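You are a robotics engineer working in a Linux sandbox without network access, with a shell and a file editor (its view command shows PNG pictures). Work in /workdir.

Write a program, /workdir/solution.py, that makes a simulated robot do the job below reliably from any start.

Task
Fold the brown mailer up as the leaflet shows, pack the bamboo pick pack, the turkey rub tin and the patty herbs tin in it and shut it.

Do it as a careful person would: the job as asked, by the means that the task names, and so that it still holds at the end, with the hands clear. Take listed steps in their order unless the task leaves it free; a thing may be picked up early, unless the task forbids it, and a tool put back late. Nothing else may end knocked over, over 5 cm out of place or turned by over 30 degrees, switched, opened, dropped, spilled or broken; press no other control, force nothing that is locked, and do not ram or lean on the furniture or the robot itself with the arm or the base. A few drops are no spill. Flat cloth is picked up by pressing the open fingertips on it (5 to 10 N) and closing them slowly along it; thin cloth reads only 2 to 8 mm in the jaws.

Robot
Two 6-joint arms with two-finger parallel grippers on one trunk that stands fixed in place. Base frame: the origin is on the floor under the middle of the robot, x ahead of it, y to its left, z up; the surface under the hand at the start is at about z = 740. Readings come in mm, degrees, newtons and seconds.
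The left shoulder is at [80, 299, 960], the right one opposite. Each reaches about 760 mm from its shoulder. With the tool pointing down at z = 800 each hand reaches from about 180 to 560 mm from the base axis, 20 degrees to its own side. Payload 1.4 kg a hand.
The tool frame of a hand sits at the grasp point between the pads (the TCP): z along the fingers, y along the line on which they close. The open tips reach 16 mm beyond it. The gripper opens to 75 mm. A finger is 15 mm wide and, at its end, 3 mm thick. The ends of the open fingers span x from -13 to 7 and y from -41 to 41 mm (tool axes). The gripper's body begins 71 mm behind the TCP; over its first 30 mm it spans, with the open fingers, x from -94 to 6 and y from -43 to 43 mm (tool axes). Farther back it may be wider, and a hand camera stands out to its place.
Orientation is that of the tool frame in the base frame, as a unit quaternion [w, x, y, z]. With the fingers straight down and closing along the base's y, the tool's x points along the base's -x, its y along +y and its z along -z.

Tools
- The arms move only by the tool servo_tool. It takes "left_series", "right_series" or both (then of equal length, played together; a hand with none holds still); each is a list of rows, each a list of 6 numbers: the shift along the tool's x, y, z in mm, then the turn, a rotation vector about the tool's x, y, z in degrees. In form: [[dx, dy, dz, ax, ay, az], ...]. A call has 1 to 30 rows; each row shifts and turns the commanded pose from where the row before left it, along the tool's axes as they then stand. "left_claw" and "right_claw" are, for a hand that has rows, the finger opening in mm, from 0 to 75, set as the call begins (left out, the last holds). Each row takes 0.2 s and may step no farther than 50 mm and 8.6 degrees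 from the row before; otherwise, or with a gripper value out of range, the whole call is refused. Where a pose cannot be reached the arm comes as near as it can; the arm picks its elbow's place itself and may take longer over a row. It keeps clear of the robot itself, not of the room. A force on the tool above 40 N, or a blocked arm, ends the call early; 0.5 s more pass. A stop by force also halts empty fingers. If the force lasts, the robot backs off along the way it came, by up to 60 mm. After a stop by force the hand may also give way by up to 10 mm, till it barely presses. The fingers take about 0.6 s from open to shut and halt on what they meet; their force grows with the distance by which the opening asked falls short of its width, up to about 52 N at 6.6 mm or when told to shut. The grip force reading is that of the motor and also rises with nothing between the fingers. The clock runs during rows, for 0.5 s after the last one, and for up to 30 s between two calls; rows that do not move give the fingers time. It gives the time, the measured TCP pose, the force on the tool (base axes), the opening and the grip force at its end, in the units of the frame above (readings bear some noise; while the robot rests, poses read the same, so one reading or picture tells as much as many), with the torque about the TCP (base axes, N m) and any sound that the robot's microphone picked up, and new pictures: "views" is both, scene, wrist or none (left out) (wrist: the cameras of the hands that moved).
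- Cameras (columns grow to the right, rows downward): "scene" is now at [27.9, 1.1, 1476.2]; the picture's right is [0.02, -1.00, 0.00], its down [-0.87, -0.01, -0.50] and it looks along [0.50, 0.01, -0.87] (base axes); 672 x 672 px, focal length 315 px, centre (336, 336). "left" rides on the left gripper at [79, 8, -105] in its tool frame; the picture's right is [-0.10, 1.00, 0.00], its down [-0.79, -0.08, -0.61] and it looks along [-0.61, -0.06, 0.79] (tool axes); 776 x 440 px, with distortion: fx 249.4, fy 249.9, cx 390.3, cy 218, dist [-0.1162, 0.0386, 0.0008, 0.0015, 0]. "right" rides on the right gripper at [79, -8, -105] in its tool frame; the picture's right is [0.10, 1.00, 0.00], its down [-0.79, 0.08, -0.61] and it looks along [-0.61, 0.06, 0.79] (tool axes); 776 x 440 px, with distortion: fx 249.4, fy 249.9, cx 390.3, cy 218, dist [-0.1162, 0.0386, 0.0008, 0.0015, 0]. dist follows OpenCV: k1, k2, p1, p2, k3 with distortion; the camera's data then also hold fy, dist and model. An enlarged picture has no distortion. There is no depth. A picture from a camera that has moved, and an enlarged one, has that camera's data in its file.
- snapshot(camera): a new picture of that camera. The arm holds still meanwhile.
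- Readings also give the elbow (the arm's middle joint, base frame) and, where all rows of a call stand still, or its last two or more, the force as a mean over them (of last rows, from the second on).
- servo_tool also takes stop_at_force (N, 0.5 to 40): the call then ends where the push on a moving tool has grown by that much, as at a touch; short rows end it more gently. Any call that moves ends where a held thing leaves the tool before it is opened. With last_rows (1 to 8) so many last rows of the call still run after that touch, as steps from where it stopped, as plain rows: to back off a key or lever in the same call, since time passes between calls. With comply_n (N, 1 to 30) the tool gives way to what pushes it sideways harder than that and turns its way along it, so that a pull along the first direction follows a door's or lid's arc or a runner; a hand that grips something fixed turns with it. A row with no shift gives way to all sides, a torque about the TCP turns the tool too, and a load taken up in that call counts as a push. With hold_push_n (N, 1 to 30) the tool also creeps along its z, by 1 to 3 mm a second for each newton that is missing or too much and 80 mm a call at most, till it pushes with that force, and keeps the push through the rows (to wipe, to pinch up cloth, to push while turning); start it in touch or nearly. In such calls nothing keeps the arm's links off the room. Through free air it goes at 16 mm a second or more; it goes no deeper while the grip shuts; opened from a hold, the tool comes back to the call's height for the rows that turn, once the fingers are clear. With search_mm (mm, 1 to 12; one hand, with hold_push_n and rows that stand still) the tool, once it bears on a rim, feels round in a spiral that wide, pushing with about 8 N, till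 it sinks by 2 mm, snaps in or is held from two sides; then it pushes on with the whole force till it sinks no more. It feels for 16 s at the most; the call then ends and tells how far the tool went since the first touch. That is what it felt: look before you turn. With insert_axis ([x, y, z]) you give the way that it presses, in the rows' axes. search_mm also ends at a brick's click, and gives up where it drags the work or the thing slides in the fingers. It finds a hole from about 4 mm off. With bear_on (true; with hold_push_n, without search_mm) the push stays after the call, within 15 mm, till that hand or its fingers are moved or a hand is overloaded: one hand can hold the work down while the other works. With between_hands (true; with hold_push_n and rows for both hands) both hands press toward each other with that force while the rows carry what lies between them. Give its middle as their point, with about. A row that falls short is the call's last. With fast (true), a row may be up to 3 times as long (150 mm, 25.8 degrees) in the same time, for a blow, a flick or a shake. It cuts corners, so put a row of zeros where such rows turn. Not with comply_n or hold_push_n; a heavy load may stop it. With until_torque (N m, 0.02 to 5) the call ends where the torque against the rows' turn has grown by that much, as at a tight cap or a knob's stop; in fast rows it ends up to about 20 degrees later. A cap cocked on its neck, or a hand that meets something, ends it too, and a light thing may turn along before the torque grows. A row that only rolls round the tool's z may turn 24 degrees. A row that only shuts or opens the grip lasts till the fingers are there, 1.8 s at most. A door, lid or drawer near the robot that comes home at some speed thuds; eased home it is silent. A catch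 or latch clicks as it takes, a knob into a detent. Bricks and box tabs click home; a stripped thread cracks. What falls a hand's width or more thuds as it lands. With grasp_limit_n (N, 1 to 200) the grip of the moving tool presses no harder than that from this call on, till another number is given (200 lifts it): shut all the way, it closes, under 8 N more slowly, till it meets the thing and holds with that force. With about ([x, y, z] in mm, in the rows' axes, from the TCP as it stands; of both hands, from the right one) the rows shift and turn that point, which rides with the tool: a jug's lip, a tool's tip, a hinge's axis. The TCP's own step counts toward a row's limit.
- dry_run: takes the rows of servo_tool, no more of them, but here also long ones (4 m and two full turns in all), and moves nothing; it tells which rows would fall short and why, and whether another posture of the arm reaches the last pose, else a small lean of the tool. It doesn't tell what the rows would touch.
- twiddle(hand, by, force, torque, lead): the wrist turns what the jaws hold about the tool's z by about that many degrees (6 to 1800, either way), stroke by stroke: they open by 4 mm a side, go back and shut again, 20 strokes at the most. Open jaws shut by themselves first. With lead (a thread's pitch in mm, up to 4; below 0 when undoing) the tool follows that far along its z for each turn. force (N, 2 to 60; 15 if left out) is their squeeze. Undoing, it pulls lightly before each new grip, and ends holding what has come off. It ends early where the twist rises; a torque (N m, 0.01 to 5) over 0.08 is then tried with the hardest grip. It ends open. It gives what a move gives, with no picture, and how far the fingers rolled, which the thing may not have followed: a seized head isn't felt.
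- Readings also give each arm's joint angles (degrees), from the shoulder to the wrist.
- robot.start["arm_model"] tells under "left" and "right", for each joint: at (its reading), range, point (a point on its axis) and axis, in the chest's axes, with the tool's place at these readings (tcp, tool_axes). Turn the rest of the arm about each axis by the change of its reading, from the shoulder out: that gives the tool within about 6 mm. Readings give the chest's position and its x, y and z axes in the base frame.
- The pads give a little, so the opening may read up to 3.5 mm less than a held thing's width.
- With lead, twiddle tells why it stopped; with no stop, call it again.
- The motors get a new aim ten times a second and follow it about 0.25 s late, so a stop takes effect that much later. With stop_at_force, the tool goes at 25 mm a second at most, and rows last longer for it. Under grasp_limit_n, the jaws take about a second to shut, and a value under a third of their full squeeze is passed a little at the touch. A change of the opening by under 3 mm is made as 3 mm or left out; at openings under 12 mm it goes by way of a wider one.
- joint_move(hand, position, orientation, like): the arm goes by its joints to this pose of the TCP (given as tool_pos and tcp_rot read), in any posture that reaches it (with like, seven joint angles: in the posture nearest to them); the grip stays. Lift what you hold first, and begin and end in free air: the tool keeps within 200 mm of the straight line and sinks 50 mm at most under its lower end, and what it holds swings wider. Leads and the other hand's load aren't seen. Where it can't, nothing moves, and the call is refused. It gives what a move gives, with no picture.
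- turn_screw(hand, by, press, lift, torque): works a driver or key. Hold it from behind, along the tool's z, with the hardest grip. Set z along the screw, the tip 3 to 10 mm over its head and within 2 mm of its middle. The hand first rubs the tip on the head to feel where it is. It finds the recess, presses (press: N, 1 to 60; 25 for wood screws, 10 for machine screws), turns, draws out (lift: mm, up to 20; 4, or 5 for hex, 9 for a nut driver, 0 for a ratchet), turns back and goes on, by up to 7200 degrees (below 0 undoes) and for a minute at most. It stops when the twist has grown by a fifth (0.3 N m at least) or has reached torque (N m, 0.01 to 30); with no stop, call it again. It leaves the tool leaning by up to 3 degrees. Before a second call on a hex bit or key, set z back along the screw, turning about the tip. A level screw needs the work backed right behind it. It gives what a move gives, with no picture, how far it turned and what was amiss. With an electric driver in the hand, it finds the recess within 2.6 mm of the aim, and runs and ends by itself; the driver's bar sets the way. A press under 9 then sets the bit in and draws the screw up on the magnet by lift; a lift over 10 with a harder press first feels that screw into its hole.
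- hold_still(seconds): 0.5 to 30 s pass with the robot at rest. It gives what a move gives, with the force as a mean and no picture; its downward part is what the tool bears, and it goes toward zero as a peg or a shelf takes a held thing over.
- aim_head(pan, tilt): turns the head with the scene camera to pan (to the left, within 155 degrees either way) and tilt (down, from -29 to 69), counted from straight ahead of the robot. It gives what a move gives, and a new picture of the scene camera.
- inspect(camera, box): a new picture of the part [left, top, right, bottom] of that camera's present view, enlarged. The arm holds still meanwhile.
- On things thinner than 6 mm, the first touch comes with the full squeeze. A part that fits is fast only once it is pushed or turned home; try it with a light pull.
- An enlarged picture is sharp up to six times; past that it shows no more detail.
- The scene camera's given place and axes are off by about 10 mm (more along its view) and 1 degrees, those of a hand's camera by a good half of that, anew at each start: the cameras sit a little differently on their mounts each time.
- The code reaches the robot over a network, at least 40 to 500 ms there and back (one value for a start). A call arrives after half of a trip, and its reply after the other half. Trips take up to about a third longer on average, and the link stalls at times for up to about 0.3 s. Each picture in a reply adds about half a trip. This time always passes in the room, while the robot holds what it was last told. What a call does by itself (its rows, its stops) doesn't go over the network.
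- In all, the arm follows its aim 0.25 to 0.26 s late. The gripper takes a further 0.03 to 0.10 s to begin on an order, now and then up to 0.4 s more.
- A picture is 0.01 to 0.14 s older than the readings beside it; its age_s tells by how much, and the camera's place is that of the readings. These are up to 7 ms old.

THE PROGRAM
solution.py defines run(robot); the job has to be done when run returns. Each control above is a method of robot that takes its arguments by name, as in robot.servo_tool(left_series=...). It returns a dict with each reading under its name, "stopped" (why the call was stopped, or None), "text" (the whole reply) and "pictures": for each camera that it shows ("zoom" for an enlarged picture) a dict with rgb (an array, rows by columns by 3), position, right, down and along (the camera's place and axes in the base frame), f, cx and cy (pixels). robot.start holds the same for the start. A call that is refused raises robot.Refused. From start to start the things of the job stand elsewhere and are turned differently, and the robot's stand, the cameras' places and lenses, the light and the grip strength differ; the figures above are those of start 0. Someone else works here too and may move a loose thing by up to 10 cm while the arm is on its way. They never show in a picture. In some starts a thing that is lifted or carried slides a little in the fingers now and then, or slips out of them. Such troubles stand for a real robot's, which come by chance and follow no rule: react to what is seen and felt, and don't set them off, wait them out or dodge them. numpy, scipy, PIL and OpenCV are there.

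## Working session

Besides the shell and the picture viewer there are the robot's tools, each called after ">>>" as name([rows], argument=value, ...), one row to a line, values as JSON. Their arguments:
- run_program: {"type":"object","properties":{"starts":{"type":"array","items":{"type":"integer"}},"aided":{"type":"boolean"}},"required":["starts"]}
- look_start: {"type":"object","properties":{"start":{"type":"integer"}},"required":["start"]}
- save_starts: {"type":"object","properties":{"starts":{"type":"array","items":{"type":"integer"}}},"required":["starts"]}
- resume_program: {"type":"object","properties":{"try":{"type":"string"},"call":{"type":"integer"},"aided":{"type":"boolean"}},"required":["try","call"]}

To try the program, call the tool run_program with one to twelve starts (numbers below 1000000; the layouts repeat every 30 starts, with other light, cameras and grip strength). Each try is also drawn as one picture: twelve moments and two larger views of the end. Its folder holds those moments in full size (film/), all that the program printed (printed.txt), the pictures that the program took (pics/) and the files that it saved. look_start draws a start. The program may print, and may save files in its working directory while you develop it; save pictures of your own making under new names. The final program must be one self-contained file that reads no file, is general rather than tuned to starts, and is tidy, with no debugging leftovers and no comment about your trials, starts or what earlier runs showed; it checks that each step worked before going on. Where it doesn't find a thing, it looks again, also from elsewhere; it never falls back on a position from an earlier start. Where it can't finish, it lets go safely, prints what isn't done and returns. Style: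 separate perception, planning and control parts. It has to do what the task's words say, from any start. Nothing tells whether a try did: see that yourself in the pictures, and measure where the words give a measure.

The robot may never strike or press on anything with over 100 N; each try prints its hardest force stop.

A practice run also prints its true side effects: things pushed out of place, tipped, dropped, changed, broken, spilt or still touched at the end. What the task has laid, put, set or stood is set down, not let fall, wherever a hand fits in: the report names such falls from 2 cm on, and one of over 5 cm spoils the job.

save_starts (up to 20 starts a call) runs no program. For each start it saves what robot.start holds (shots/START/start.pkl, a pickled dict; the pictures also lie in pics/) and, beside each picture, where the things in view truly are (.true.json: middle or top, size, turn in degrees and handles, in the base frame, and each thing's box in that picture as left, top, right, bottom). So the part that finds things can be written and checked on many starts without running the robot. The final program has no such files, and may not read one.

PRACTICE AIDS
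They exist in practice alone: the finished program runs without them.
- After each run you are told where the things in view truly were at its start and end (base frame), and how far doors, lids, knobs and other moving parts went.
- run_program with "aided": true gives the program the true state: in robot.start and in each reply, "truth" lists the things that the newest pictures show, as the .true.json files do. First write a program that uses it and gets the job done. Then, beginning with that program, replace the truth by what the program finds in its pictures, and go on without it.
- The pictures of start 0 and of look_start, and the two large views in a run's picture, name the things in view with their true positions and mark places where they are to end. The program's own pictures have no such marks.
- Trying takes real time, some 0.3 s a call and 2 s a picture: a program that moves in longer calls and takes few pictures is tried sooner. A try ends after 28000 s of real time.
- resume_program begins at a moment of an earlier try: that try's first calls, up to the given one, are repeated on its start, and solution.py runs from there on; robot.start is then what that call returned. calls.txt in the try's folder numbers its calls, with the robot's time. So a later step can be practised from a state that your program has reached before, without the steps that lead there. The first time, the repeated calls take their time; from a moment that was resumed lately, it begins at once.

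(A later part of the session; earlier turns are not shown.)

```bash
cd /workdir && cat src/60_job.py src/70_run.py src/22_arm.py && cat dev/harness.py && cat tools/lid.sh
```

```text
# ======================================================================================
# Control: the state of the job, and moves that several steps use
# ======================================================================================

class Job:
    """What is known of the work.  The holder is the hand that keeps the mailer still; `grips` names gripped panels."""

    def __init__(self, robot):
        self.rig = Rig(robot)
        self.mailer = self.seen = self.layout = self.holder = None
        self.grips, self.seats, self.places = {}, {}, {}
        self.latched = set()

    # -- looking --

    def look(self, searches=((30, 3), (110, 3), (60, 30))):
        """Corrects what is expected of the mailer by pictures of all cameras.

        Each search tells how far off its place (mm) and its creases (degrees) may be; the first that fits is taken.
        """
        rig, expected = self.rig, self.mailer
        held = {hand: panel for hand, panel in self.grips.items() if panel in PANELS}
        for hand, panel in held.items():
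            if rig.opening(hand) < 1:
                raise Trouble(f"the panel '{panel}' has slipped from the {hand} hand")
        holds = [(panel, rig.point(hand, PADS), self.seats[hand]) for hand, panel in held.items()]
        sights = [rig.sight(rig.view(hand)) for hand in HANDS]
        for reach, doubt in searches:
            scene = rig.sight(rig.close_view(expected.point("floor", 0, 40, 40), 270 + reach))
            doubts = {crease: 0.3 if crease in self.latched else doubt for crease in CREASES}
            mailer, agreement = Tracker(expected, self.seen, doubts, sights + [scene], holds).locate(reach)
            if agreement > 0.6:
                self.mailer = self.seen = mailer
                for hand in held:
                    self._note_seat(hand)
                return
        raise Trouble("the mailer is not seen as it should be")

    def look_afresh(self):
        """Finds out how the mailer has sprung back after it was let go: from afar, then from both sides."""
        self.mailer = self.seen = self.mailer.moved(levelled(self.mailer.place))
        self.look(((40, 30), (110, 30)))
        for hand in HANDS:
            self.stand_by(hand)
        self.look(((30, 15),))

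    def _note_seat(self, hand):
        """Notes where on the flat blank a hand grips."""
        pads = carry(inverse(self.mailer.frame(self.grips[hand])), self.rig.point(hand, PADS))
        self.seats[hand] = pads * [1, 1, 0] + [0, 0, CARD / 2]

    def expect(self, angles):
        self.mailer = self.mailer.folded(angles)

    def find_blank(self):
        """Finds the flat blank.  Gives the picture that shows it."""
        rig = self.rig
        for _ in range(3):
            rough = find_blank(rig.look_over())
            if rough is not None:
                view = rig.close_view(carry(rough, BLANK_PIVOT), 290)
                sighting = fit_blank(view, rough)
                if sighting is not None:
                    self.mailer = self.seen = Mailer(levelled(view.camera @ sighting))
                    return view
        raise Trouble("the flat mailer was not found")

    def find_items(self, items):
        """Finds items on the table; where the head camera doesn't see one, the hands look for it."""
        rig, found = self.rig, {}

        def search(view):
            for item in items:
                sighting = find_item(view, item)
                if sighting is not None and sighting[1] > found.get(item, (None, 0.5))[1]:
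                    found[item] = sighting
            return len(found) == len(items)

        spots = [(self.places[item][:3, 3], 190) for item in items if item in self.places]
        spots += [((470, y, TABLE_Z), 300) for y in (310, -310, 0)]
        lookouts = [(hand, y) for y in (380, 150) for hand in HANDS]
        if not any(search(rig.close_view(*spot)) for spot in spots) and \
                not any(search(self._view_from_above(*lookout)) for lookout in lookouts):
            raise Trouble(" and ".join(item.name for item in items if item not in found) + " not found")
        self.places.update({item: place for item, (place, _) in found.items()})

    def _view_from_above(self, hand, y):
        self.rig.swing({hand: tool_at([360, outward(hand) * y, 1000], hand_turn(0, 0))})
        view = self.rig.view(hand)
        self.park(hand)
        return view

    # -- free moves --

    def park(self, *hands):
        self.rig.swing({hand: parked(hand) for hand in hands})

    def stand_by(self, hand):
        self.rig.swing({hand: beside(self.mailer, hand)})

    def let_go(self, hand, opening=28, distance=75):
        """Takes the force off a hand, opens it by so much if it grips, and draws it back along its fingers."""
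        rig, tool = self.rig, self.rig.tool(hand)
        if self.holder == hand:
            self.holder = None
        self.work(hand, tool)
        if self.grips.pop(hand, None):
            self.work(hand, tool, claw=min(rig.opening(hand) + opening, WIDE_OPEN), grasp_limit_n=200, wait=2)
        else:
            tool = raised(tool, 15)
        self.work(hand, tool, backed_off(tool, distance), speed=150)

    def hover(self, slides):
        """Brings the shut fingers over the starts of their slides."""
        self.rig.swing({hand: raised(slide.aim(0).tool, 45) for hand, slide in slides.items()}, claws=dict.fromkeys(slides, 0))

    def slide(self, slides, press=3.5):
        """Presses the shut fingers on a thing and slides it over the table."""
        rig = self.rig
        rig.follow({hand: [raised(slide.aim(0).tool, 9)] for hand, slide in slides.items()}, speed=80)
        rig.follow({hand: [raised(slide.aim(0).tool, -3), slide.aim(0, press)] for hand, slide in slides.items()}, speed=GENTLY)
        rig.follow({hand: [slide.aim(share, press, 0.5 * press) for share in (0.02, 0.25, 0.5, 0.75, 1)]
                    for hand, slide in slides.items()}, speed=80)
        rig.follow({hand: [Aim(rig.tool(hand), press * DOWN, rig.goal[hand].point), rig.tool(hand), raised(rig.tool(hand), 50)]
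                    for hand in slides})

    # -- one hand holds the mailer, the other works on it --

    def approach(self, hand, plan, opening):
        """Brings a hand near the aim that a plan gives for the mailer, and makes sure that the mailer is still there."""
        for _ in range(3):
            place = self.mailer.place
            self.rig.swing({hand: raised(backed_off(plan(self.mailer).tool, 70), 12)}, claws={hand: opening})
            self.look()
            if apart(self.mailer.place, place) < 20:
                return plan(self.mailer)
            self.rig.line(hand, raised(self.rig.goal[hand].tool, 50))
        raise Trouble("the mailer doesn't lie still")

    def hold(self, hand, plan, force=18.0):
        """Presses the mailer on the table."""
        rig, aim = self.rig, self.approach(hand, plan, 0)
        rig.line(hand, raised(aim.tool, 9), speed=90)
        rig.line(hand, raised(aim.tool, -3), speed=GENTLY)
        force = min(force, rig.strongest(hand, DOWN, aim.point, lag=85))
        self.holder = hand
        self.work(hand, Aim(rig.tool(hand), force * DOWN, aim.point), speed=90)
        self.look()

    def work(self, hand, *aims, claw=None, **options):
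        """Moves a hand through aims, while the holder takes its push."""
        paths = {hand: [aim if isinstance(aim, Aim) else Aim(aim) for aim in aims]}
        if self.holder == other(hand):
            held = self.rig.goal[self.holder]
            if self.grips.get(self.holder) in ("lid", "tuck"):
                paths[self.holder] = [Aim(held.tool, 5 * DOWN, held.point).against(aim) for aim in paths[hand]]
            else:
                paths[self.holder] = [Aim(held.tool, [*(-0.55 * aim.force[:2]), held.force[2]], held.point)
                                      for aim in paths[hand]]
        self.rig.follow(paths, claws=None if claw is None else {hand: claw}, **options)

    def pinch(self, hand, aim, panel, force=200):
        """Shuts the fingers on a panel and checks that they have it."""
        self.grips[hand] = panel
        self.work(hand, aim, claw=0, grasp_limit_n=force, wait=4)
        if abs(self.rig.opening(hand) - CARD + 0.5) > 1.5:
            raise Trouble(f"the {hand} hand missed the panel '{panel}'")
        self._note_seat(hand)

    def push_through(self, sweep, end, speed=80):
        """Brings the shut fingers to a panel and folds it to an angle.  Gives the force that this took."""
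        rig, hand, start = self.rig, sweep.hand, sweep.start
        ready = sweep.aim(start, gap=16)
        rig.swing({hand: backed_off(ready.tool, 50)}, claws={hand: 0})
        self.work(hand, ready, sweep.aim(start, gap=2), speed=90)
        angles = np.linspace(start, end, int((end - start) / 12) + 2)[1:]
        self.work(hand, *[sweep.aim(angle, sweep.force(angle)) for angle in angles], speed=speed)
        return sweep.force(end)


# ======================================================================================
# The job
# ======================================================================================

STEPS = [
    ("calibrate the cameras", calibrate),
    ("find the things", survey),
    ("lay the mailer ready", make_room),
    ("calibrate at the place of work", calibrate),
    ("fold the back and front walls", fold_long_walls),
    ("fold the left ears", partial(fold_ears, hand="left")),
    ("fold the right ears", partial(fold_ears, hand="right")),
    ("fold the right side wall", partial(fold_side, hand="right")),
    ("fold the left side wall", partial(fold_side, hand="left")),
    *[("pack the " + item.name, partial(pack, item=item)) for item in ITEMS],
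    ("shut the lid", shut),
]
TRIES = 3


def let_go_of_all(job):
    for hand in sorted(HANDS, key=lambda hand: hand == job.holder):
        at_work = hand in job.grips or job.rig.point(hand)[2] < TABLE_Z + 190
        for move in [job.let_go] * int(at_work) + [job.park]:
            try:
                move(hand)
            except Trouble as trouble:
                print(f"While letting go: {trouble}")


def carry_out(job, name, step):
    """Tries a step till it works.  Gives whether it did."""
    for tried in range(TRIES):
        try:
            if tried and step not in (calibrate, survey, make_room):
                job.look_afresh()
            step(job)
            return True
        except Trouble as trouble:
            print(f"Trying to {name}: {trouble}")
            let_go_of_all(job)
    return False


def run(robot):
    job = Job(robot)
    for index, (name, step) in enumerate(STEPS):
        if not carry_out(job, name, step):
            print("Not done: " + "; ".join(name for name, _ in STEPS[index:]))
            return
    print("The mailer is folded, packed and shut.")
# ======================================================================================
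# Models: the arms
# ======================================================================================

JOINTS = [0, 1, 3, 4, 5, 6]
TIP = np.array([0.0, 0.0, 16.0])
PADS = np.array([[0.0, 0.0, 14.0], [0.0, 0.0, -2.0], [-10.0, 0.0, 4.0]])
WIDE_OPEN = 75.0
POINTING_DOWN = np.diag([-1.0, 1.0, -1.0])
JOINT_STIFFNESS = np.array([80.0, 80.0, 80.0, 10.0, 10.0, 10.0])
READY_JOINTS = np.array([20.0, 25.0, 105.0, 30.0, 90.0, 0.0])
FRICTION_LEAD = np.array([0.12, 0.26, 0.17, 0.11, 0.15, 0.14])


def read_pose(reply, hand):
    w, x, y, z = reply[hand + "_tcp_rot"]
    return pose(reply[hand + "_tool_pos"], Rotation.from_quat([x, y, z, w]).as_matrix())


def read_joints(reply, hand):
    return np.array(reply[hand + "_joint angles"], float)[JOINTS]


def _block(xs, ys, zs):
    return np.array([(x, y, z) for x in xs for y in ys for z in zs], float)


def _rod(start, end, radius):
    ball = np.array([unit(corner) for corner in _block(*[(-1, 0, 1)] * 3) if corner.any()])
    return np.vstack([start + radius * ball, end + radius * ball])


def hand_parts(opening):
    """Convex pieces that enclose a hand (tool frame): its fingers, their rail, the motor and the camera."""
    gap = opening / 2
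    fingers = [np.vstack([_block((-9, 7), (gap - 1, gap + 5), [17]), _block((-96, 8), (gap - 1, gap + 29), [-71])]) * [1, side, 1]
               for side in (-1, 1)]
    return fingers + [_block((-97, 9), (-56, 56), (-108, -69)), _rod([-44, 0, -135], [-44, 0, -215], 46),
                      _rod([0, 0, -125], [80, 0, -120], 14), _rod([85, 0, -112], [85, 0, -112], 32)]


class ArmModel:
    """Kinematics of one arm: as its motors read it, and as it truly stands.

    The true pose adds joint offsets, sag under the arm's weight and a shift of its foot.
    These, with the seat of the hand camera, are the `errors` that the calibration finds.
    """

    SPREAD = np.r_[[2, 2.5, 2.5, 5, 3, 3], [0.15, 0.25, 1.0, 1.0], [3, 3, 3, 0.5, 0.5, 0.5], [5, 5, 5, 0.6, 0.6, 0.6]]

    def __init__(self, description, chest, camera_seat):
        self.zero = np.array(description["at"], float)[JOINTS]
        self.limits = np.array(description["range"], float)[JOINTS]
        self.points = np.array(description["point"], float)[JOINTS] + chest
        self.axes = np.array([unit(description["axis"][joint]) for joint in JOINTS])
        self.tool = pose(np.array(description["tcp"]) + chest,
                         Rotation.from_matrix(np.array(description["tool_axes"]).T).as_matrix())
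        self.camera_seat = camera_seat
        self.errors = np.zeros(len(self.SPREAD))

    def chain(self, joints):
        """Tool pose, and a point and the axis of each joint, at these readings."""
        rotation, shift = np.eye(3), np.zeros(3)
        points, axes = np.empty((6, 3)), np.empty((6, 3))
        for i in range(6):
            points[i], axes[i] = rotation @ self.points[i] + shift, rotation @ self.axes[i]
            rotation = rotation @ turn(self.axes[i] * (joints[i] - self.zero[i]))
            shift = points[i] - rotation @ self.points[i]
        return pose(shift, rotation) @ self.tool, points, axes

    def as_read(self, joints):
        return self.chain(joints)[0]

    def jacobian(self, joints, point=(0, 0, 0)):
        tool, points, axes = self.chain(joints)
        return np.vstack([np.cross(axes, carry(tool, point) - points).T, axes.T])

    def weight_torques(self, joints):
        """Torques (N m) of the arm's own weight on joints 2 to 5."""
        tool, points, axes = self.chain(joints)
        centres = np.array([(points[1] + points[2]) / 2, (points[2] + points[3]) / 2, points[4], points[5],
                            carry(tool, [-35, 0, -95])])
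        weights = np.array([1.3, 1.0, 0.45, 0.4, 0.7]) * 9.81e-3
        arms = [weights[i - 1:] @ (centres[i - 1:] - points[i]) for i in range(1, 5)]
        return np.array([axis[1] * arm[0] - axis[0] * arm[1] for axis, arm in zip(axes[1:5], arms)])

    def truly(self, joints, errors=None, torques=None):
        errors = self.errors if errors is None else errors
        bent = joints + errors[:6]
        bent[1:5] += errors[6:10] * (self.weight_torques(joints) if torques is None else torques)
        foot = pose(errors[10:13]) @ about(self.points[0], turn(errors[13:16]))
        return foot @ self.as_read(bent)

    def body(self, joints, opening):
        """Convex pieces that enclose the hand and the arm (base frame)."""
        tool, (read, points, _) = self.truly(joints), self.chain(joints)
        wrist = carry(tool @ inverse(read), points[3:5])
        links = [_rod(points[1], points[2], 62), _rod(points[2], wrist[0], 58), _rod(wrist[0], wrist[1], 62)]
        return [carry(tool, part) for part in hand_parts(opening)] + links

    def seat(self, errors=None):
        """Pose of the hand camera in the tool frame."""
        return self.camera_seat @ twist((self.errors if errors is None else errors)[16:22])

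    def solve(self, goal, joints, forward=None):
        """Joint readings near `joints` that bring the tool to the goal, or None."""
        forward = forward or self.truly
        joints = np.array(joints, float)
        scale = np.array([1, 1, 1, 200, 200, 200.0])
        for _ in range(40):
            miss = difference(goal, forward(joints))
            miss = np.r_[miss[:3], np.radians(miss[3:])] * scale
            if np.linalg.norm(miss) < 0.05:
                return joints
            jacobian = self.jacobian(joints) * scale[:, None]
            step = np.degrees(np.linalg.solve(jacobian.T @ jacobian + 25 * np.eye(6), jacobian.T @ miss))
            joints += step * min(1.0, 20 / np.abs(step).max())
        return None

    def margin(self, joints):
        """How far the joint nearest to its limit is from it."""
        return min((joints - self.limits[:, 0]).min(), (self.limits[:, 1] - joints).min())

    def ease(self, tool):
        """The joints' margin at a tool pose; below 0 if the pose is out of reach or the camera meets the trunk."""
        joints = self.solve(tool, READY_JOINTS)
        camera = carry(tool, [90, 0, -115])
        return -1.0 if joints is None or (camera[0] < 180 and camera[2] < 950) else self.margin(joints)

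    def bearing(self, place):
        """Heading and distance of a place from the shoulder."""
        offset = place[:2] - self.points[0][:2]
        return np.degrees(np.arctan2(offset[1], offset[0])), np.linalg.norm(offset)

    def yield_to(self, joints, force, point, torque=(0, 0, 0)):
        """How far the soft joints' aim must lead them for a point of the tool to push with this force."""
        return np.degrees(self.jacobian(joints, point).T @ np.r_[force, torque] / 1000 / JOINT_STIFFNESS)


"""Development only: logging, truth, checkpoints, data set."""
import sys, os, time, pickle, glob, traceback, copy
import core
from core import *
np.set_printoptions(precision=1,suppress=True,linewidth=200)
MOCK=False; AIDED=True; WRISTS=True
LOG=open('log.txt','a'); T0=time.time()
def log(*a): print(*a,file=LOG,flush=True)
core.print=log
class Wrap:
    def __init__(s,robot,n=0): s.r=robot; s.n=n; s.start=robot.start; s.Refused=robot.Refused; s.last=robot.start
    def __getattr__(s,k):
        def f(**kw):
            s.n+=1; r=getattr(s.r,k)(**kw); s.last=r
            sh=[q for q in r if 'out of reach' in q]
            if sh or r.get('stopped'): log('  !!',s.n,k,r.get('stopped'),[(q[:5],str(r[q])[:150]) for q in sh])
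            if r.get('heard'): log('  sound',s.n,r['heard'])
            return r
        return f
NAMES={'front wall':'front','back wall':'back','lid':'lid','tuck flap':'tuck'}
for a,b in (('front ear','front_ear'),('back ear','back_ear'),('outer wall','outer'),('wall top','rim'),('inner wall','inner'),('lid wing','wing')):
    NAMES['right '+a]=b+'+'; NAMES['left '+a]=b+'-'
SHORT={n:(n[0]+'e'+n[-1] if 'ear' in n else n[0]+n[-1] if n[-1] in '+-' else n[0].upper()) for n in PANELS}
PIV={'wing':(87,172.8),'front_ear':(95,-88.8),'back_ear':(95,88.8),'rim':(161.2,0),'outer':(98.2,0),'inner':(168,0),'lid':(0,119.5),'tuck':(0,229),'back':(0,56.4),'front':(0,-56.4)}
def fmt(a): return ' '.join(f'{SHORT[k]}{v:.0f}' for k,v in a.items() if abs(v)>1.5)
def true_mailer(things,old=None):
    """Mailer in the true base frame from a truth list."""
    ang={NAMES[t['name'][13:]]:t['now'] for t in things if 'now' in t}
    m=[t for t in things if t['name']=='brown mailer']
    place=on_table(*m[0]['centre'][:2],m[0]['yaw']) if m else old.place
    ml=Mailer(np.eye(4),{**(old.angles if old else {}),**ang}); src=[];dst=[]
    for t in things:
        n=NAMES.get(t['name'][13:])
        if not n: continue
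        k=PANELS[n].parent; ok=True
        while k!='floor': ok&=k in ang; k=PANELS[k].parent
        if ok: p=PIV[n.rstrip('+-')]; src.append(ml.point(n,p[0]*(-1 if n[-1]=='-' else 1),p[1],1.4)); dst.append(t['pivot'])
    if m: src.append((0,0,1.4)); dst.append(m[0]['centre'])
    if len(src)>=3:
        v=minimise(lambda v:np.r_[(carry(place@twist(v),src)-dst).ravel(),v[3:]*.1],np.zeros(6),5); place=place@twist(v)
    if np.degrees(np.arccos(min(place[2,2],1)))<1.2 and place[2,3]<742: place=levelled(place)
    ml.place=place
    return ml,ang
def truth_text(r):
    o=''; ang={}
    for t in r.get('truth') or []:
        n=t['name']
        if n=='brown mailer': o=f"[{t['centre'][0]:.0f},{t['centre'][1]:.0f},{t['yaw']:.0f}"+(f" t{t['tilt']:.0f}" if t['tilt']>1 else '')+'] '+o
        elif 'now' in t: ang[NAMES[n[13:]]]=t['now']
        elif 'centre' in t and JOB and JOB[0].step_name[:3] in ('lay','pac','shu'):
            c=np.array(t['centre']); m=[u for u in r['truth'] if u['name']=='brown mailer']
            if m and np.linalg.norm(c[:2]-m[0]['centre'][:2])<90: c=carry(inverse(on_table(*m[0]['centre'][:2],m[0]['yaw'])),c); n=n.upper()
            o+=f"{n[:3]}({c[0]:.0f},{c[1]:.0f},{c[2]:.0f}) "
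    return o+fmt({k:v for k,v in ang.items() if not (JOB and k in JOB[0].latched)})
JOB=[]; LAST_T=['']
def where():
    st=[f for f in traceback.extract_stack() if f.filename.endswith(('core.py','solution.py')) and f.name not in('work','line','follow','swing','run','carry_out','look','locate','<genexpr>')]
    return '>'.join(f.name for f in st[-2:])+f':{st[-1].lineno}' if st else ''
play0=Rig._play
def play(rig,aims,claws=None,**k):
    try: play0(rig,aims,claws,**k)
    finally:
        if not MOCK:
            job=JOB[0]; I=job.mailer.place[:3,:3].T if job.mailer else np.eye(3); o=''
            for h in aims:
                g=rig.goal[h]; f=lambda v:','.join(f'{x:.0f}' for x in v)
                o+=f" {h[0]}<{f(I@(rig.point(h,g.point)-g.place()))}|{f(I@rig.push(h,g.point))}|{rig.opening(h):.1f}>"
            light(job)
            t=truth_text(rig.reply); log(rig.robot.n,where(),o,t if t!=LAST_T[0] else ''); LAST_T[0]=t
Rig._play=play
RIG_KEYS=('sent','goal','joints','trim','leads'); JOB_KEYS=('mailer','seen','holder','grips','seats','places','latched','step_name')
def light(job):
    with open('light.pkl','ab') as f: pickle.dump((job.rig.robot.n,{k:getattr(job.rig,k) for k in RIG_KEYS},{k:getattr(job,k) for k in JOB_KEYS}),f)
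def load_at(robot,run,start,step,call):
    """State right after a moving call (or a look) of an earlier try."""
    job=load(robot,run,start,step); f=open(f'/workdir/runs/{run:03d}_start{start}/light.pkl','rb'); got=None
    try:
        while True:
            r=pickle.load(f)
            if r[0]<=call: got=r
    except EOFError: pass
    job.rig.__dict__.update(got[1]); job.__dict__.update(got[2]); job.rig.robot.n=call; job.rig.reply=robot.start
    return job
def slim(v):
    v=copy.copy(v); v.rgb=None; v.raw=cv2.imencode('.png',v.raw)[1]; return v
def fat(v):
    v.raw=cv2.imdecode(v.raw,1); v.rgb=cv2.GaussianBlur(v.raw.astype(np.float32),(0,0),0.8); return v
def gauge_from(job,things):
    m=[t for t in things if t['name']=='brown mailer']
    if m: job.gauge=job.mailer.place@inverse(on_table(*m[0]['centre'][:2],m[0]['yaw'])); log('gauge',job.gauge[:2,3],f'{yaw_of(job.gauge):.2f}')
THINGS={}; view0=Rig.view; locate0=Tracker.locate; look0=Job.look
def view(rig,*a,**k):
    v=view0(rig,*a,**k); THINGS.update({t['name']:t for t in rig.robot.last.get('truth') or []}); return v
Rig.view=view
def look(job,*a,**k):
    if MOCK: job.seen=job.mailer; return
    THINGS.clear(); look0(job,*a,**k); light(job)
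Job.look=look
def locate(tr,reach):
    t0=time.time(); m,agree=locate0(tr,reach); job=JOB[0]; rig=job.rig; ml,ang,err=m,{},''
    if THINGS and hasattr(job,'gauge'):
        ml,ang=true_mailer(list(THINGS.values()),Mailer(inverse(job.gauge)@m.place,m.angles)); ml=Mailer(job.gauge@ml.place,ml.angles)
        e=difference(m.place,ml.place); err=' '.join(f'{SHORT[c]}{m.angles[c]-ml.angles[c]:+.0f}' for c in ang if abs(m.angles[c]-ml.angles[c])>4)
        if np.linalg.norm(e[:2])>3 or abs(e[5])>1.2 or abs(m.tilt()-ml.tilt())>2: err+=f' {e}'
    pickle.dump(dict(where=where(),step=job.step_name,views={s.view.name:slim(s.view) for s in tr.sights},prior=tr.expected,truth=ml,known=list(ang),arms=rig.arms,holds=tr.holds,
        spreads=dict(zip(CREASES,tr.spreads[6:])),seen=job.seen,levels={k:np.median(v) for k,v in rig.calibration.card_brownness.items()},
        joints={h:rig.read_joints(h) for h in HANDS},openings={h:rig.opening(h) for h in HANDS},holder=job.holder,grips=dict(job.grips)),open(f'look_{rig.robot.n:03d}.pkl','wb'))
    log(rig.robot.n,'LOOK',where(),m.place[:2,3],f'{yaw_of(m.place):.1f}',f'tilt {m.tilt():.0f}' if abs(m.tilt())>1 else '',fmt({c:a for c,a in m.angles.items() if abs(a)>4 and c not in job.latched}),
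        f'| off {apart(tr.expected.place,m.place):.0f} a{agree:.2f}',f'ERR {err}' if err else '',f"t={rig.reply['time']:.0f} real={time.time()-T0:.0f}")
    return m,agree
Tracker.locate=locate
inside0=core.place_inside
def inside(job,item):
    p=inside0(job,item); log('inside',item.name[:3],None if p is None else p[:2,3],truth_text(job.rig.robot.last)); return p
core.place_inside=inside
Rig.reply_of_picture=property(lambda rig:rig.robot.last)
Item.__reduce__=lambda s:(item_named,(s.name,))
def item_named(n): return next(i for i in ITEMS if i.name==n)
def save(job,name):
    if MOCK: return
    rb=job.rig.robot; job.rig.robot=None
    for v,_,_ in job.rig.calibration.fingertips: v.raw=v.rgb=None
    pickle.dump((rb.n,job),open(f'ck_{name}.pkl','wb')); job.rig.robot=rb
def load(robot,run,start,name):
    n,job=pickle.load(open(f'/workdir/runs/{run:03d}_start{start}/ck_{name}.pkl','rb')); job.rig.robot=Wrap(robot,n); JOB[:]=[job]
    if job.layout: job.layout=Layout(job.layout.table,job.layout.arms)
    return job
def new_job(robot):
    job=Job(Wrap(robot)); JOB[:]=[job]; job.step_name=''; return job
def go(job,first=0,last=99,tries=None):
    if tries: core.TRIES=tries
    for i,(name,step) in enumerate(core.STEPS):
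        if not first<=i<=last: continue
        job.step_name=name; log(f'=== {i} {name} call {job.rig.robot.n}'); save(job,i)
        if not carry_out(job,name,step): log('FAILED',i,name); print('FAILED',i,name); return False
        if step is calibrate and not MOCK:
            c=job.rig.calibration; n=len(c.sightings); m=c._misses(np.concatenate([c.arms[h].errors for h in HANDS]+[c.scene_errors]+c.places))
            log('cal',[s[0][0] for s in c.sightings].count('l'),'of',n,'tips',len(c.fingertips),'rms',np.sqrt((m[:6*n]**2).reshape(-1,6).mean(0)),'scene',c.scene_errors,m[6*n+4*len(c.fingertips):][:6*len(c.places)])
            gauge_from(job,job.rig.robot.last.get('truth') or [])
        if step is survey: log('front',job.layout.table.front,'home',job.layout.home,'flat',job.layout.flat[0,3],{i.name[:3]:p[:2,3] for i,p in job.places.items()})
    save(job,min(last+1,len(core.STEPS))); log('END call',job.rig.robot.n); return True
def quiet(f):
    def run(robot):
        try: f(robot)
        except Exception as e:
            log('EXC',[f'{os.path.basename(t.filename)}:{t.lineno}' for t in traceback.extract_tb(e.__traceback__)[1:]],repr(e)); print('EXC',repr(e))
            if MOCK: raise
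    return run
def peek(job,panel=None,hand=None):
    """Logs the true state, and where a hand's leading point is on a panel."""
    THINGS.clear(); job.rig.close_view(job.mailer.point('floor',0,40,40),300)
    for h in HANDS: job.rig.view(h)
    ml,ang=true_mailer(list(THINGS.values()),Mailer(inverse(job.gauge)@job.mailer.place,job.mailer.angles)); ml=Mailer(job.gauge@ml.place,ml.angles); o=''
    if panel: o=carry(inverse(ml.frame(panel)),job.rig.point(hand,job.rig.goal[hand].point))
    log('  TRUE',ml.place[:2,3],f'{yaw_of(ml.place):.1f} tilt {ml.tilt():.0f}',fmt({k:v for k,v in ang.items() if k in('lid','tuck','wing+','wing-')}),o); return ml
shut0=core.looks_shut
def shut_(sights,m):
    if MOCK: return True
    log('  rivals',[round(total_support(sights,m.folded({'lid':l,'tuck':t}))) for l,t in ((90,90),(80,97),(70,103),(55,50),(45,65))]); return shut0(sights,m)
core.looks_shut=shut_
awk '/=== 12/{f=1} f' $1/log.txt | sed -E 's/BAM\([^)]*\) //; s/ (F|B)[0-9]+//g; s/t=.*//; s/[a-z_]+>([a-z_]+):[0-9]+/\1/' | cut -c1-${2:-150} | grep -v "stand_by\|park\|settle"
```

```bash
cd /workdir && cat src/40_plan.py src/66_pack.py src/62_prepare.py; cat tools/mock.py
```

```text
# ======================================================================================
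# Planning: hand poses
# ======================================================================================

DOWN = np.array([0.0, 0.0, -1.0])


class Aim:
    """A true tool pose to go to, and the force (and torque, N mm) with which a point of the tool is to push there."""

    def __init__(self, tool, force=(0, 0, 0), point=TIP, torque=(0, 0, 0)):
        self.tool, self.force, self.point = tool, np.array(force, float), np.array(point, float)
        self.torque = np.array(torque, float)

    def place(self):
        return carry(self.tool, self.point)

    def against(self, pushing):
        """This aim for a hand that also has to bear the push of another."""
        return Aim(self.tool, self.force - pushing.force, self.point,
                   self.torque - np.cross(pushing.place() - self.place(), pushing.force))


def hand_turn(heading, lean, roll=0.0):
    """Fingers leaning from straight down toward a heading.  At roll 0 the camera trails, at 90 it is on their right."""
    return rot_z(heading) @ rot_y(-lean) @ rot_z(roll) @ POINTING_DOWN


def tool_at(place, rotation, point=TIP):
    """The tool pose that puts a point of the tool at this place."""
    return pose(np.asarray(place, float) - rotation @ np.asarray(point, float), rotation)


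def other(hand):
    return "right" if hand == "left" else "left"


def outward(hand):
    return 1 if hand == "left" else -1


def parked(hand):
    return tool_at([270, outward(hand) * 400, 950], hand_turn(0, 0))


def calibration_poses(hand, place):
    """Varied poses from which the hand camera sees much of the blank."""
    side = outward(hand)
    middle = carry(place, [0, 40, 0])
    middle[:2] = np.clip(middle[0], 400, 480), side * max(side * middle[1], -50)
    settings = [(-30, 70, 110, 20, 10, 10), (-20, 60, 80, 45, 40, -60), (40, -20, 100, 45, 20, 50),
                (0, 100, 80, 80, 35, 85), (-60, -30, 90, 20, 25, -75), (50, 40, 120, 10, 35, 0),
                (-10, -50, 80, 60, 10, -20)]
    return [tool_at(middle + [dx, side * dy, height], hand_turn(-side * heading, lean, side * roll))
            for dx, dy, height, heading, lean, roll in settings]


def side_of(hand):
    """The side of the mailer's x on which a hand works."""
    return -outward(hand)


def attitude(mailer, hand, inward, back, spin):
    """Fingers leaning toward the mailer's middle and toward its back.  Spin 0: camera outward, 90: to the front."""
    side = side_of(hand)
    return (rot_z(yaw_of(mailer.place)) @ rot_y(side * inward) @ rot_x(back) @ rot_z(90 + side * (90 - spin))
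            @ POINTING_DOWN)


def beside(mailer, hand):
    """Where a hand waits between two jobs on its side of the mailer."""
    return tool_at(mailer.point("floor", side_of(hand) * 265, -30, 135), attitude(mailer, hand, 25, 12, 45))


def backed_off(tool, distance):
    return shifted(tool, -distance * tool[:3, 2])


def raised(tool, height):
    return shifted(tool, -height * DOWN)


def leading_corner(rotation, opening, direction):
    """The point of the fingertips that comes first in a direction (tool frame)."""
    corners = np.array([[x, side * (opening / 2 + 3), TIP[2]] for x in (-7, 6) for side in (-1, 1)])
    lead = corners @ rotation.T @ unit(direction)
    weights = np.exp(lead - lead.max())
    return weights @ corners / weights.sum()


def touch(place, rotation, direction, force=(0, 0, 0), opening=0):
    """The fingertips touching a place as they come along a direction."""
    corner = leading_corner(rotation, opening, direction)
    return Aim(tool_at(place, rotation, corner), force, corner)


def grip(mailer, panel, spot, heading, face, force=(0, 0, 0)):
    """The fingertips on both faces of a panel, pointing along a heading of the flat blank; tool y is its z * face."""
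    z, y = mailer.direction(panel, cos(heading), sin(heading), 0), mailer.direction(panel, 0, 0, face)
    return Aim(tool_at(mailer.point(panel, *spot, CARD / 2), np.c_[np.cross(y, z), y, z]), force)


def between(table, key):
    """A row of a table, interpolated at a value of its first column."""
    table = np.array(table, float)
    return [np.interp(key, table[:, 0], column) for column in table.T[1:]]


# ======================================================================================
# Steps: packing
# ======================================================================================

GENTLE_GRIP = 10.0


def set_box_free(job):
    """Leaves the box standing where it is packed, with both hands out of the way."""
    if job.holder is None:
        job.park(*HANDS)
        job.look()
        if apart(job.mailer.place, job.layout.packing) < 28:
            return
        hold_front_wall(job, hand_for(job.mailer.place))
    carry_to(job, job.layout.packing, 90)
    job.rig.line(job.holder, wall_grip(job.mailer.folded({"front": 88}), job.holder))
    job.let_go(job.holder)
    job.park(*HANDS)
    job.look()


def pick_up(job, item):
    """Takes an item off the table.  Gives the hand that has it, and the pose in which it took it."""
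    rig = job.rig
    job.find_items([item])
    for _ in range(6):
        if not job.layout.is_handy(item, job.places):
            stow(job, item, job.mailer.point("floor", 0, 0, 0))
            continue
        hand = hand_for(job.places[item])
        rig.swing({hand: raised(item_pick(rig.arms[hand], item, job.places) @ item_seat(item), 45)}, claws={hand: WIDE_OPEN})
        if item_in_view(job, hand, item) < 15:
            break
        job.park(hand)
        job.find_items([item])
    else:
        raise Trouble(f"the {item.name} could not be reached")
    tool = item_pick(rig.arms[hand], item, job.places) @ item_seat(item)
    rig.line(hand, raised(tool, 24))
    rig.settle(hand, within=2)
    rig.line(hand, tool, speed=60)
    job.grips[hand] = item.name
    rig.line(hand, tool, claw=0, grasp_limit_n=GENTLE_GRIP, wait=7)
    rig.line(hand, raised(tool, 26), speed=60)
    return hand, tool


def is_held(job, hand, item):
    return -6 < job.rig.opening(hand) - item.width < 4


def check_held(job, hand, item):
    if not is_held(job, hand, item):
        raise Trouble(f"the {item.name} is not in the hand")


def put_back(job, hand, tool):
    """Sets an item down where it was taken."""
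    rig, now = job.rig, job.rig.goal[hand].tool
    if np.linalg.norm((now - tool)[:2, 3]) > 5:
        rig.line(hand, raised(now, tool[2, 3] + 80 - now[2, 3]))
        rig.glide(hand, raised(tool, 80))
    rig.line(hand, tool, speed=60)


def put_in(job, item, hand):
    rig, seat = job.rig, item_seat(item)
    check_held(job, hand, item)
    rig.glide(hand, item_way_in(job.mailer, item, hand)[0] @ seat)
    check_held(job, hand, item)
    job.look()
    way = [frame @ seat for frame in item_way_in(job.mailer, item, hand)]
    rig.line(hand, *way[:4])
    check_held(job, hand, item)
    rig.settle(hand, within=1.5)
    rig.line(hand, *way[4:], speed=40)
    del job.grips[hand]
    rig.line(hand, way[-1], claw=item.width + 9, grasp_limit_n=200, wait=2)
    rig.line(hand, backed_off(way[-1], 100))
    job.stand_by(hand)
    job.park(hand)


def place_inside(job, item):
    """Where an item lies on the mailer's floor (in the mailer's frame), or None."""
    sighting = find_item(job.rig.close_view(job.mailer.point("floor", 0, 0, 20), 150), item, CARD)
    if sighting is None:
        return None
    place = inverse(job.mailer.place) @ sighting[0]
    return place if abs(place[0, 3]) < HALF_LENGTH and abs(place[1, 3]) < HALF_DEPTH else None


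def bring_to_berth(job, item, place):
    hand = "left" if place[0, 3] < -10 else "right"
    way = nudge(job.mailer, hand, item, place)
    job.stand_by(hand)
    job.rig.swing({hand: way[0].tool}, claws={hand: 0})
    job.rig.line(hand, way[1])
    job.rig.settle(hand, within=2)
    job.rig.line(hand, *way[2:-1], speed=50)
    job.rig.line(hand, way[-1])
    job.stand_by(hand)
    job.park(hand)


def pack(job, item):
    set_box_free(job)
    if place_inside(job, item) is None:
        hand, tool = pick_up(job, item)
        try:
            put_in(job, item, hand)
        finally:
            if hand in job.grips and is_held(job, hand, item):
                put_back(job, hand, tool)
    for nudges_left in (2, 1, 0):
        job.look()
        place = place_inside(job, item)
        if place is None:
            raise Trouble(f"the {item.name} is not seen in the mailer")
        if item.is_berthed(place) or not nudges_left:
            break
        bring_to_berth(job, item, place)
    job.places.pop(item, None)


# ======================================================================================
# Steps: getting ready
# ======================================================================================

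def calibrate(job):
    """Shows the blank to all cameras, to learn where the hands and the cameras truly are."""
    rig = job.rig
    job.park(*HANDS)
    job.find_blank()
    place, views = job.mailer.place, []
    for hand in HANDS:
        for goal in calibration_poses(hand, place):
            if rig.arms[hand].ease(goal) > 2:
                rig.swing({hand: goal}, claws={hand: WIDE_OPEN})
                views.append(rig.view(hand))
        job.park(hand)
    scene = job.find_blank()
    if apart(job.mailer.place, place) > 5:
        raise Trouble("the mailer was moved meanwhile")
    sightings = rig.calibration.add_round(job.mailer.place, scene, views)
    rig.models_changed()
    job.mailer = Mailer(on_table(*rig.calibration.places[-1]))
    if sightings < 3:
        raise Trouble("a hand camera did not see the mailer")


def survey(job):
    job.park(*HANDS)
    job.find_blank()
    job.find_items(ITEMS)
    job.layout = Layout(Table(job.rig.overview, job.mailer.place, job.places), job.rig.arms)


def stow(job, item, obstacles):
    """Slides an item to a spot beside the work."""
    hand, spot = hand_for(job.places[item]), job.layout.stowage(item, job.places, obstacles)
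    job.hover({hand: item_slide(job.rig.arms[hand], item, job.places[item], spot)})
    if item_in_view(job, hand, item) < 15:
        job.slide({hand: item_slide(job.rig.arms[hand], item, job.places[item], spot)})
        job.places[item] = pose(spot)
    job.park(hand)
    job.find_items([item])


def item_in_view(job, hand, item):
    """Looks at an item with the hand that is over it.  Gives how far it lies from where it was thought to be."""
    sighting = find_item(job.rig.view(hand), item)
    if sighting is None:
        return np.inf
    known, job.places[item] = job.places[item], sighting[0]
    return np.linalg.norm(known[:3, 3] - sighting[0][:3, 3])


def make_room(job):
    """Clears the items out of the way and turns the blank so that its front wall is next to the robot."""
    layout = job.layout
    job.park(*HANDS)
    for _ in range(16):
        job.find_blank()
        place = job.mailer.place
        in_the_way = [item for item in ITEMS if not layout.is_stowed(item, job.places)]
        if in_the_way:
            stow(job, max(in_the_way, key=lambda item: abs(job.places[item][1, 3])), carry(place, BORDER))
        elif not layout.is_laid_ready(place):
            slides = layout.blank_slides(place, layout.next_blank_place(place, job.places))
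            job.hover(slides)
            job.look()
            if apart(job.mailer.place, place) < 15:
                job.slide(slides, press=5)
            job.park(*HANDS)
        else:
            return
    raise Trouble("the mailer could not be laid ready")


"""Runs the steps against a perfect kinematic robot without pictures. usage: mock.py layout first last ; env CHECK=1 for clearances"""
import sys,os,pickle,glob,json,traceback; sys.path.insert(0,'/workdir/dev'); os.chdir('/tmp'); open('log.txt','w')
import harness, core
from core import *
np.set_printoptions(precision=0,suppress=True); del print
FRONTS=[170,225,295,315,250,175,210,195,180,245,205,305,215,235,355,205,190,275,315,250,295,210,200,195,245,325,225,300,245,205]
class Mock:
    Refused=Exception; start=None
    def bind(s,job): s.job=job; s.rig=job.rig; s.T=dict(job.rig.sent); s.q={h:job.rig.read_joints(h) for h in HANDS}; s.w={h:job.rig.opening(h) for h in HANDS}; s.t=0
    def reply(s):
        r=dict(stopped=None,text='',time=s.t,pictures={})
        for h in HANDS:
            x,y,z,w=Rotation.from_matrix(s.T[h][:3,:3]).as_quat(); q=s.q[h]
            r.update({h+'_tool_pos':s.T[h][:3,3],h+'_tcp_rot':[w,x,y,z],h+'_joint angles':[q[0],q[1],0,*q[2:]],h+'_grip_width':s.w[h],h+'_ft_force':[0,0,0],h+'_finger_force':0})
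        return r
    def servo_tool(s,**k):
        for h in HANDS:
            for row in k.get(h+'_series',[]): assert np.linalg.norm(row[:3])<=50 and np.linalg.norm(row[3:])<=8.6,row
            s.w[h]=k.get(h+'_claw',s.w[h]); g=s.job.grips.get(h)
            if g and k.get(h+'_claw')==0: s.w[h]=next((i.width for i in ITEMS if i.name==g),3)
        for h in HANDS:
            if k.get(h+'_series'): s.q[h]=s.rig.joints[h]; s.T[h]=s.rig.arms[h].as_read(s.q[h])
        s.t+=.7+.2*max(len(k.get(h+'_series',[])) for h in HANDS)
        r=s.reply()
        if k.get('grasp_limit_n')==5: r['heard']='click, click'
        return r
    def hold_still(s,**k): return s.reply()
    def snapshot(s,camera,box=None):
        p=dict(rgb=np.zeros((8,8,3),np.uint8),position=[0,0,1500],right=[0,-1,0],down=[-1,0,0],along=[0,0,-1],f=300,cx=4,cy=4); r=s.reply(); r['pictures']={camera:p,'zoom':p}; return r
    inspect=snapshot
class FakeTable:
    def __init__(s,front): s.front=front
    def room(s,p): p=np.atleast_2d(p); return np.maximum(np.minimum(np.hypot(np.maximum(s.front+455-p[:,0],0),np.maximum(np.abs(p[:,1])-230,0)),520-np.abs(p[:,1])),0)
m=Mock(); harness.MOCK=True
if os.environ.get('CHECK'): exec(open('/workdir/tools/mock_check.py').read())
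def one(s,first,last):
    m.start=pickle.load(open(f'/workdir/shots/{s}/start.pkl','rb')); job=harness.new_job(m); m.bind(job); tr={}
    for f in glob.glob(f'/workdir/shots/{s}/pics/*.true.json'): tr.update({t['name']:t for t in json.load(open(f))['things']})
    P=lambda n:on_table(*tr[n]['centre'][:2],tr[n]['yaw'])
    job.mailer=job.seen=Mailer(P('brown mailer')); job.places={i:P(i.name) for i in ITEMS}; packed=set(); out=[]
    Job.find_blank=Job.find_items=lambda *a:None; core.item_in_view=lambda *a:0; core.Table=lambda *a:FakeTable(FRONTS[s]); Rig.look_over=lambda r:None
    seq={i:[None,pose([i.berth[0]+15*i.round,-22*i.round,0])] for i in ITEMS}; core.place_inside=lambda job,i:seq[i].pop(0) if seq[i] else pose([*i.berth,0])
    Calibration.add_round=lambda c,p,sc,v:(c.places.append([*p[:2,3],yaw_of(p)]),out.append(f'cal{len(v)}'),9)[2]
    def slide(job,sl,**k):
        slide0(job,sl,**k); x=list(sl.values())[0]
        if len(sl)==2: job.mailer=Mailer(pose(x.step[:3])@about(x.middle,turn(x.step[3:]))@job.mailer.place); p=job.mailer.place; out.append(f'B{p[:2,3]}{yaw_of(p):.0f}')
        else: out.append(f'i{x.point(1)[:2]}')
    Job.slide=slide
    core.print=lambda t:out.append(t)
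    harness.go(job,first,last,tries=1); sys.stdout.write(' '.join(map(str,(s,round(m.t),'s',job.rig.robot.n,'calls',*out)))+'\n')
slide0=Job.slide
for s in (range(30) if sys.argv[1]=='all' else map(int,sys.argv[1].split(','))): one(s,int(sys.argv[2]),int(sys.argv[3]))
```

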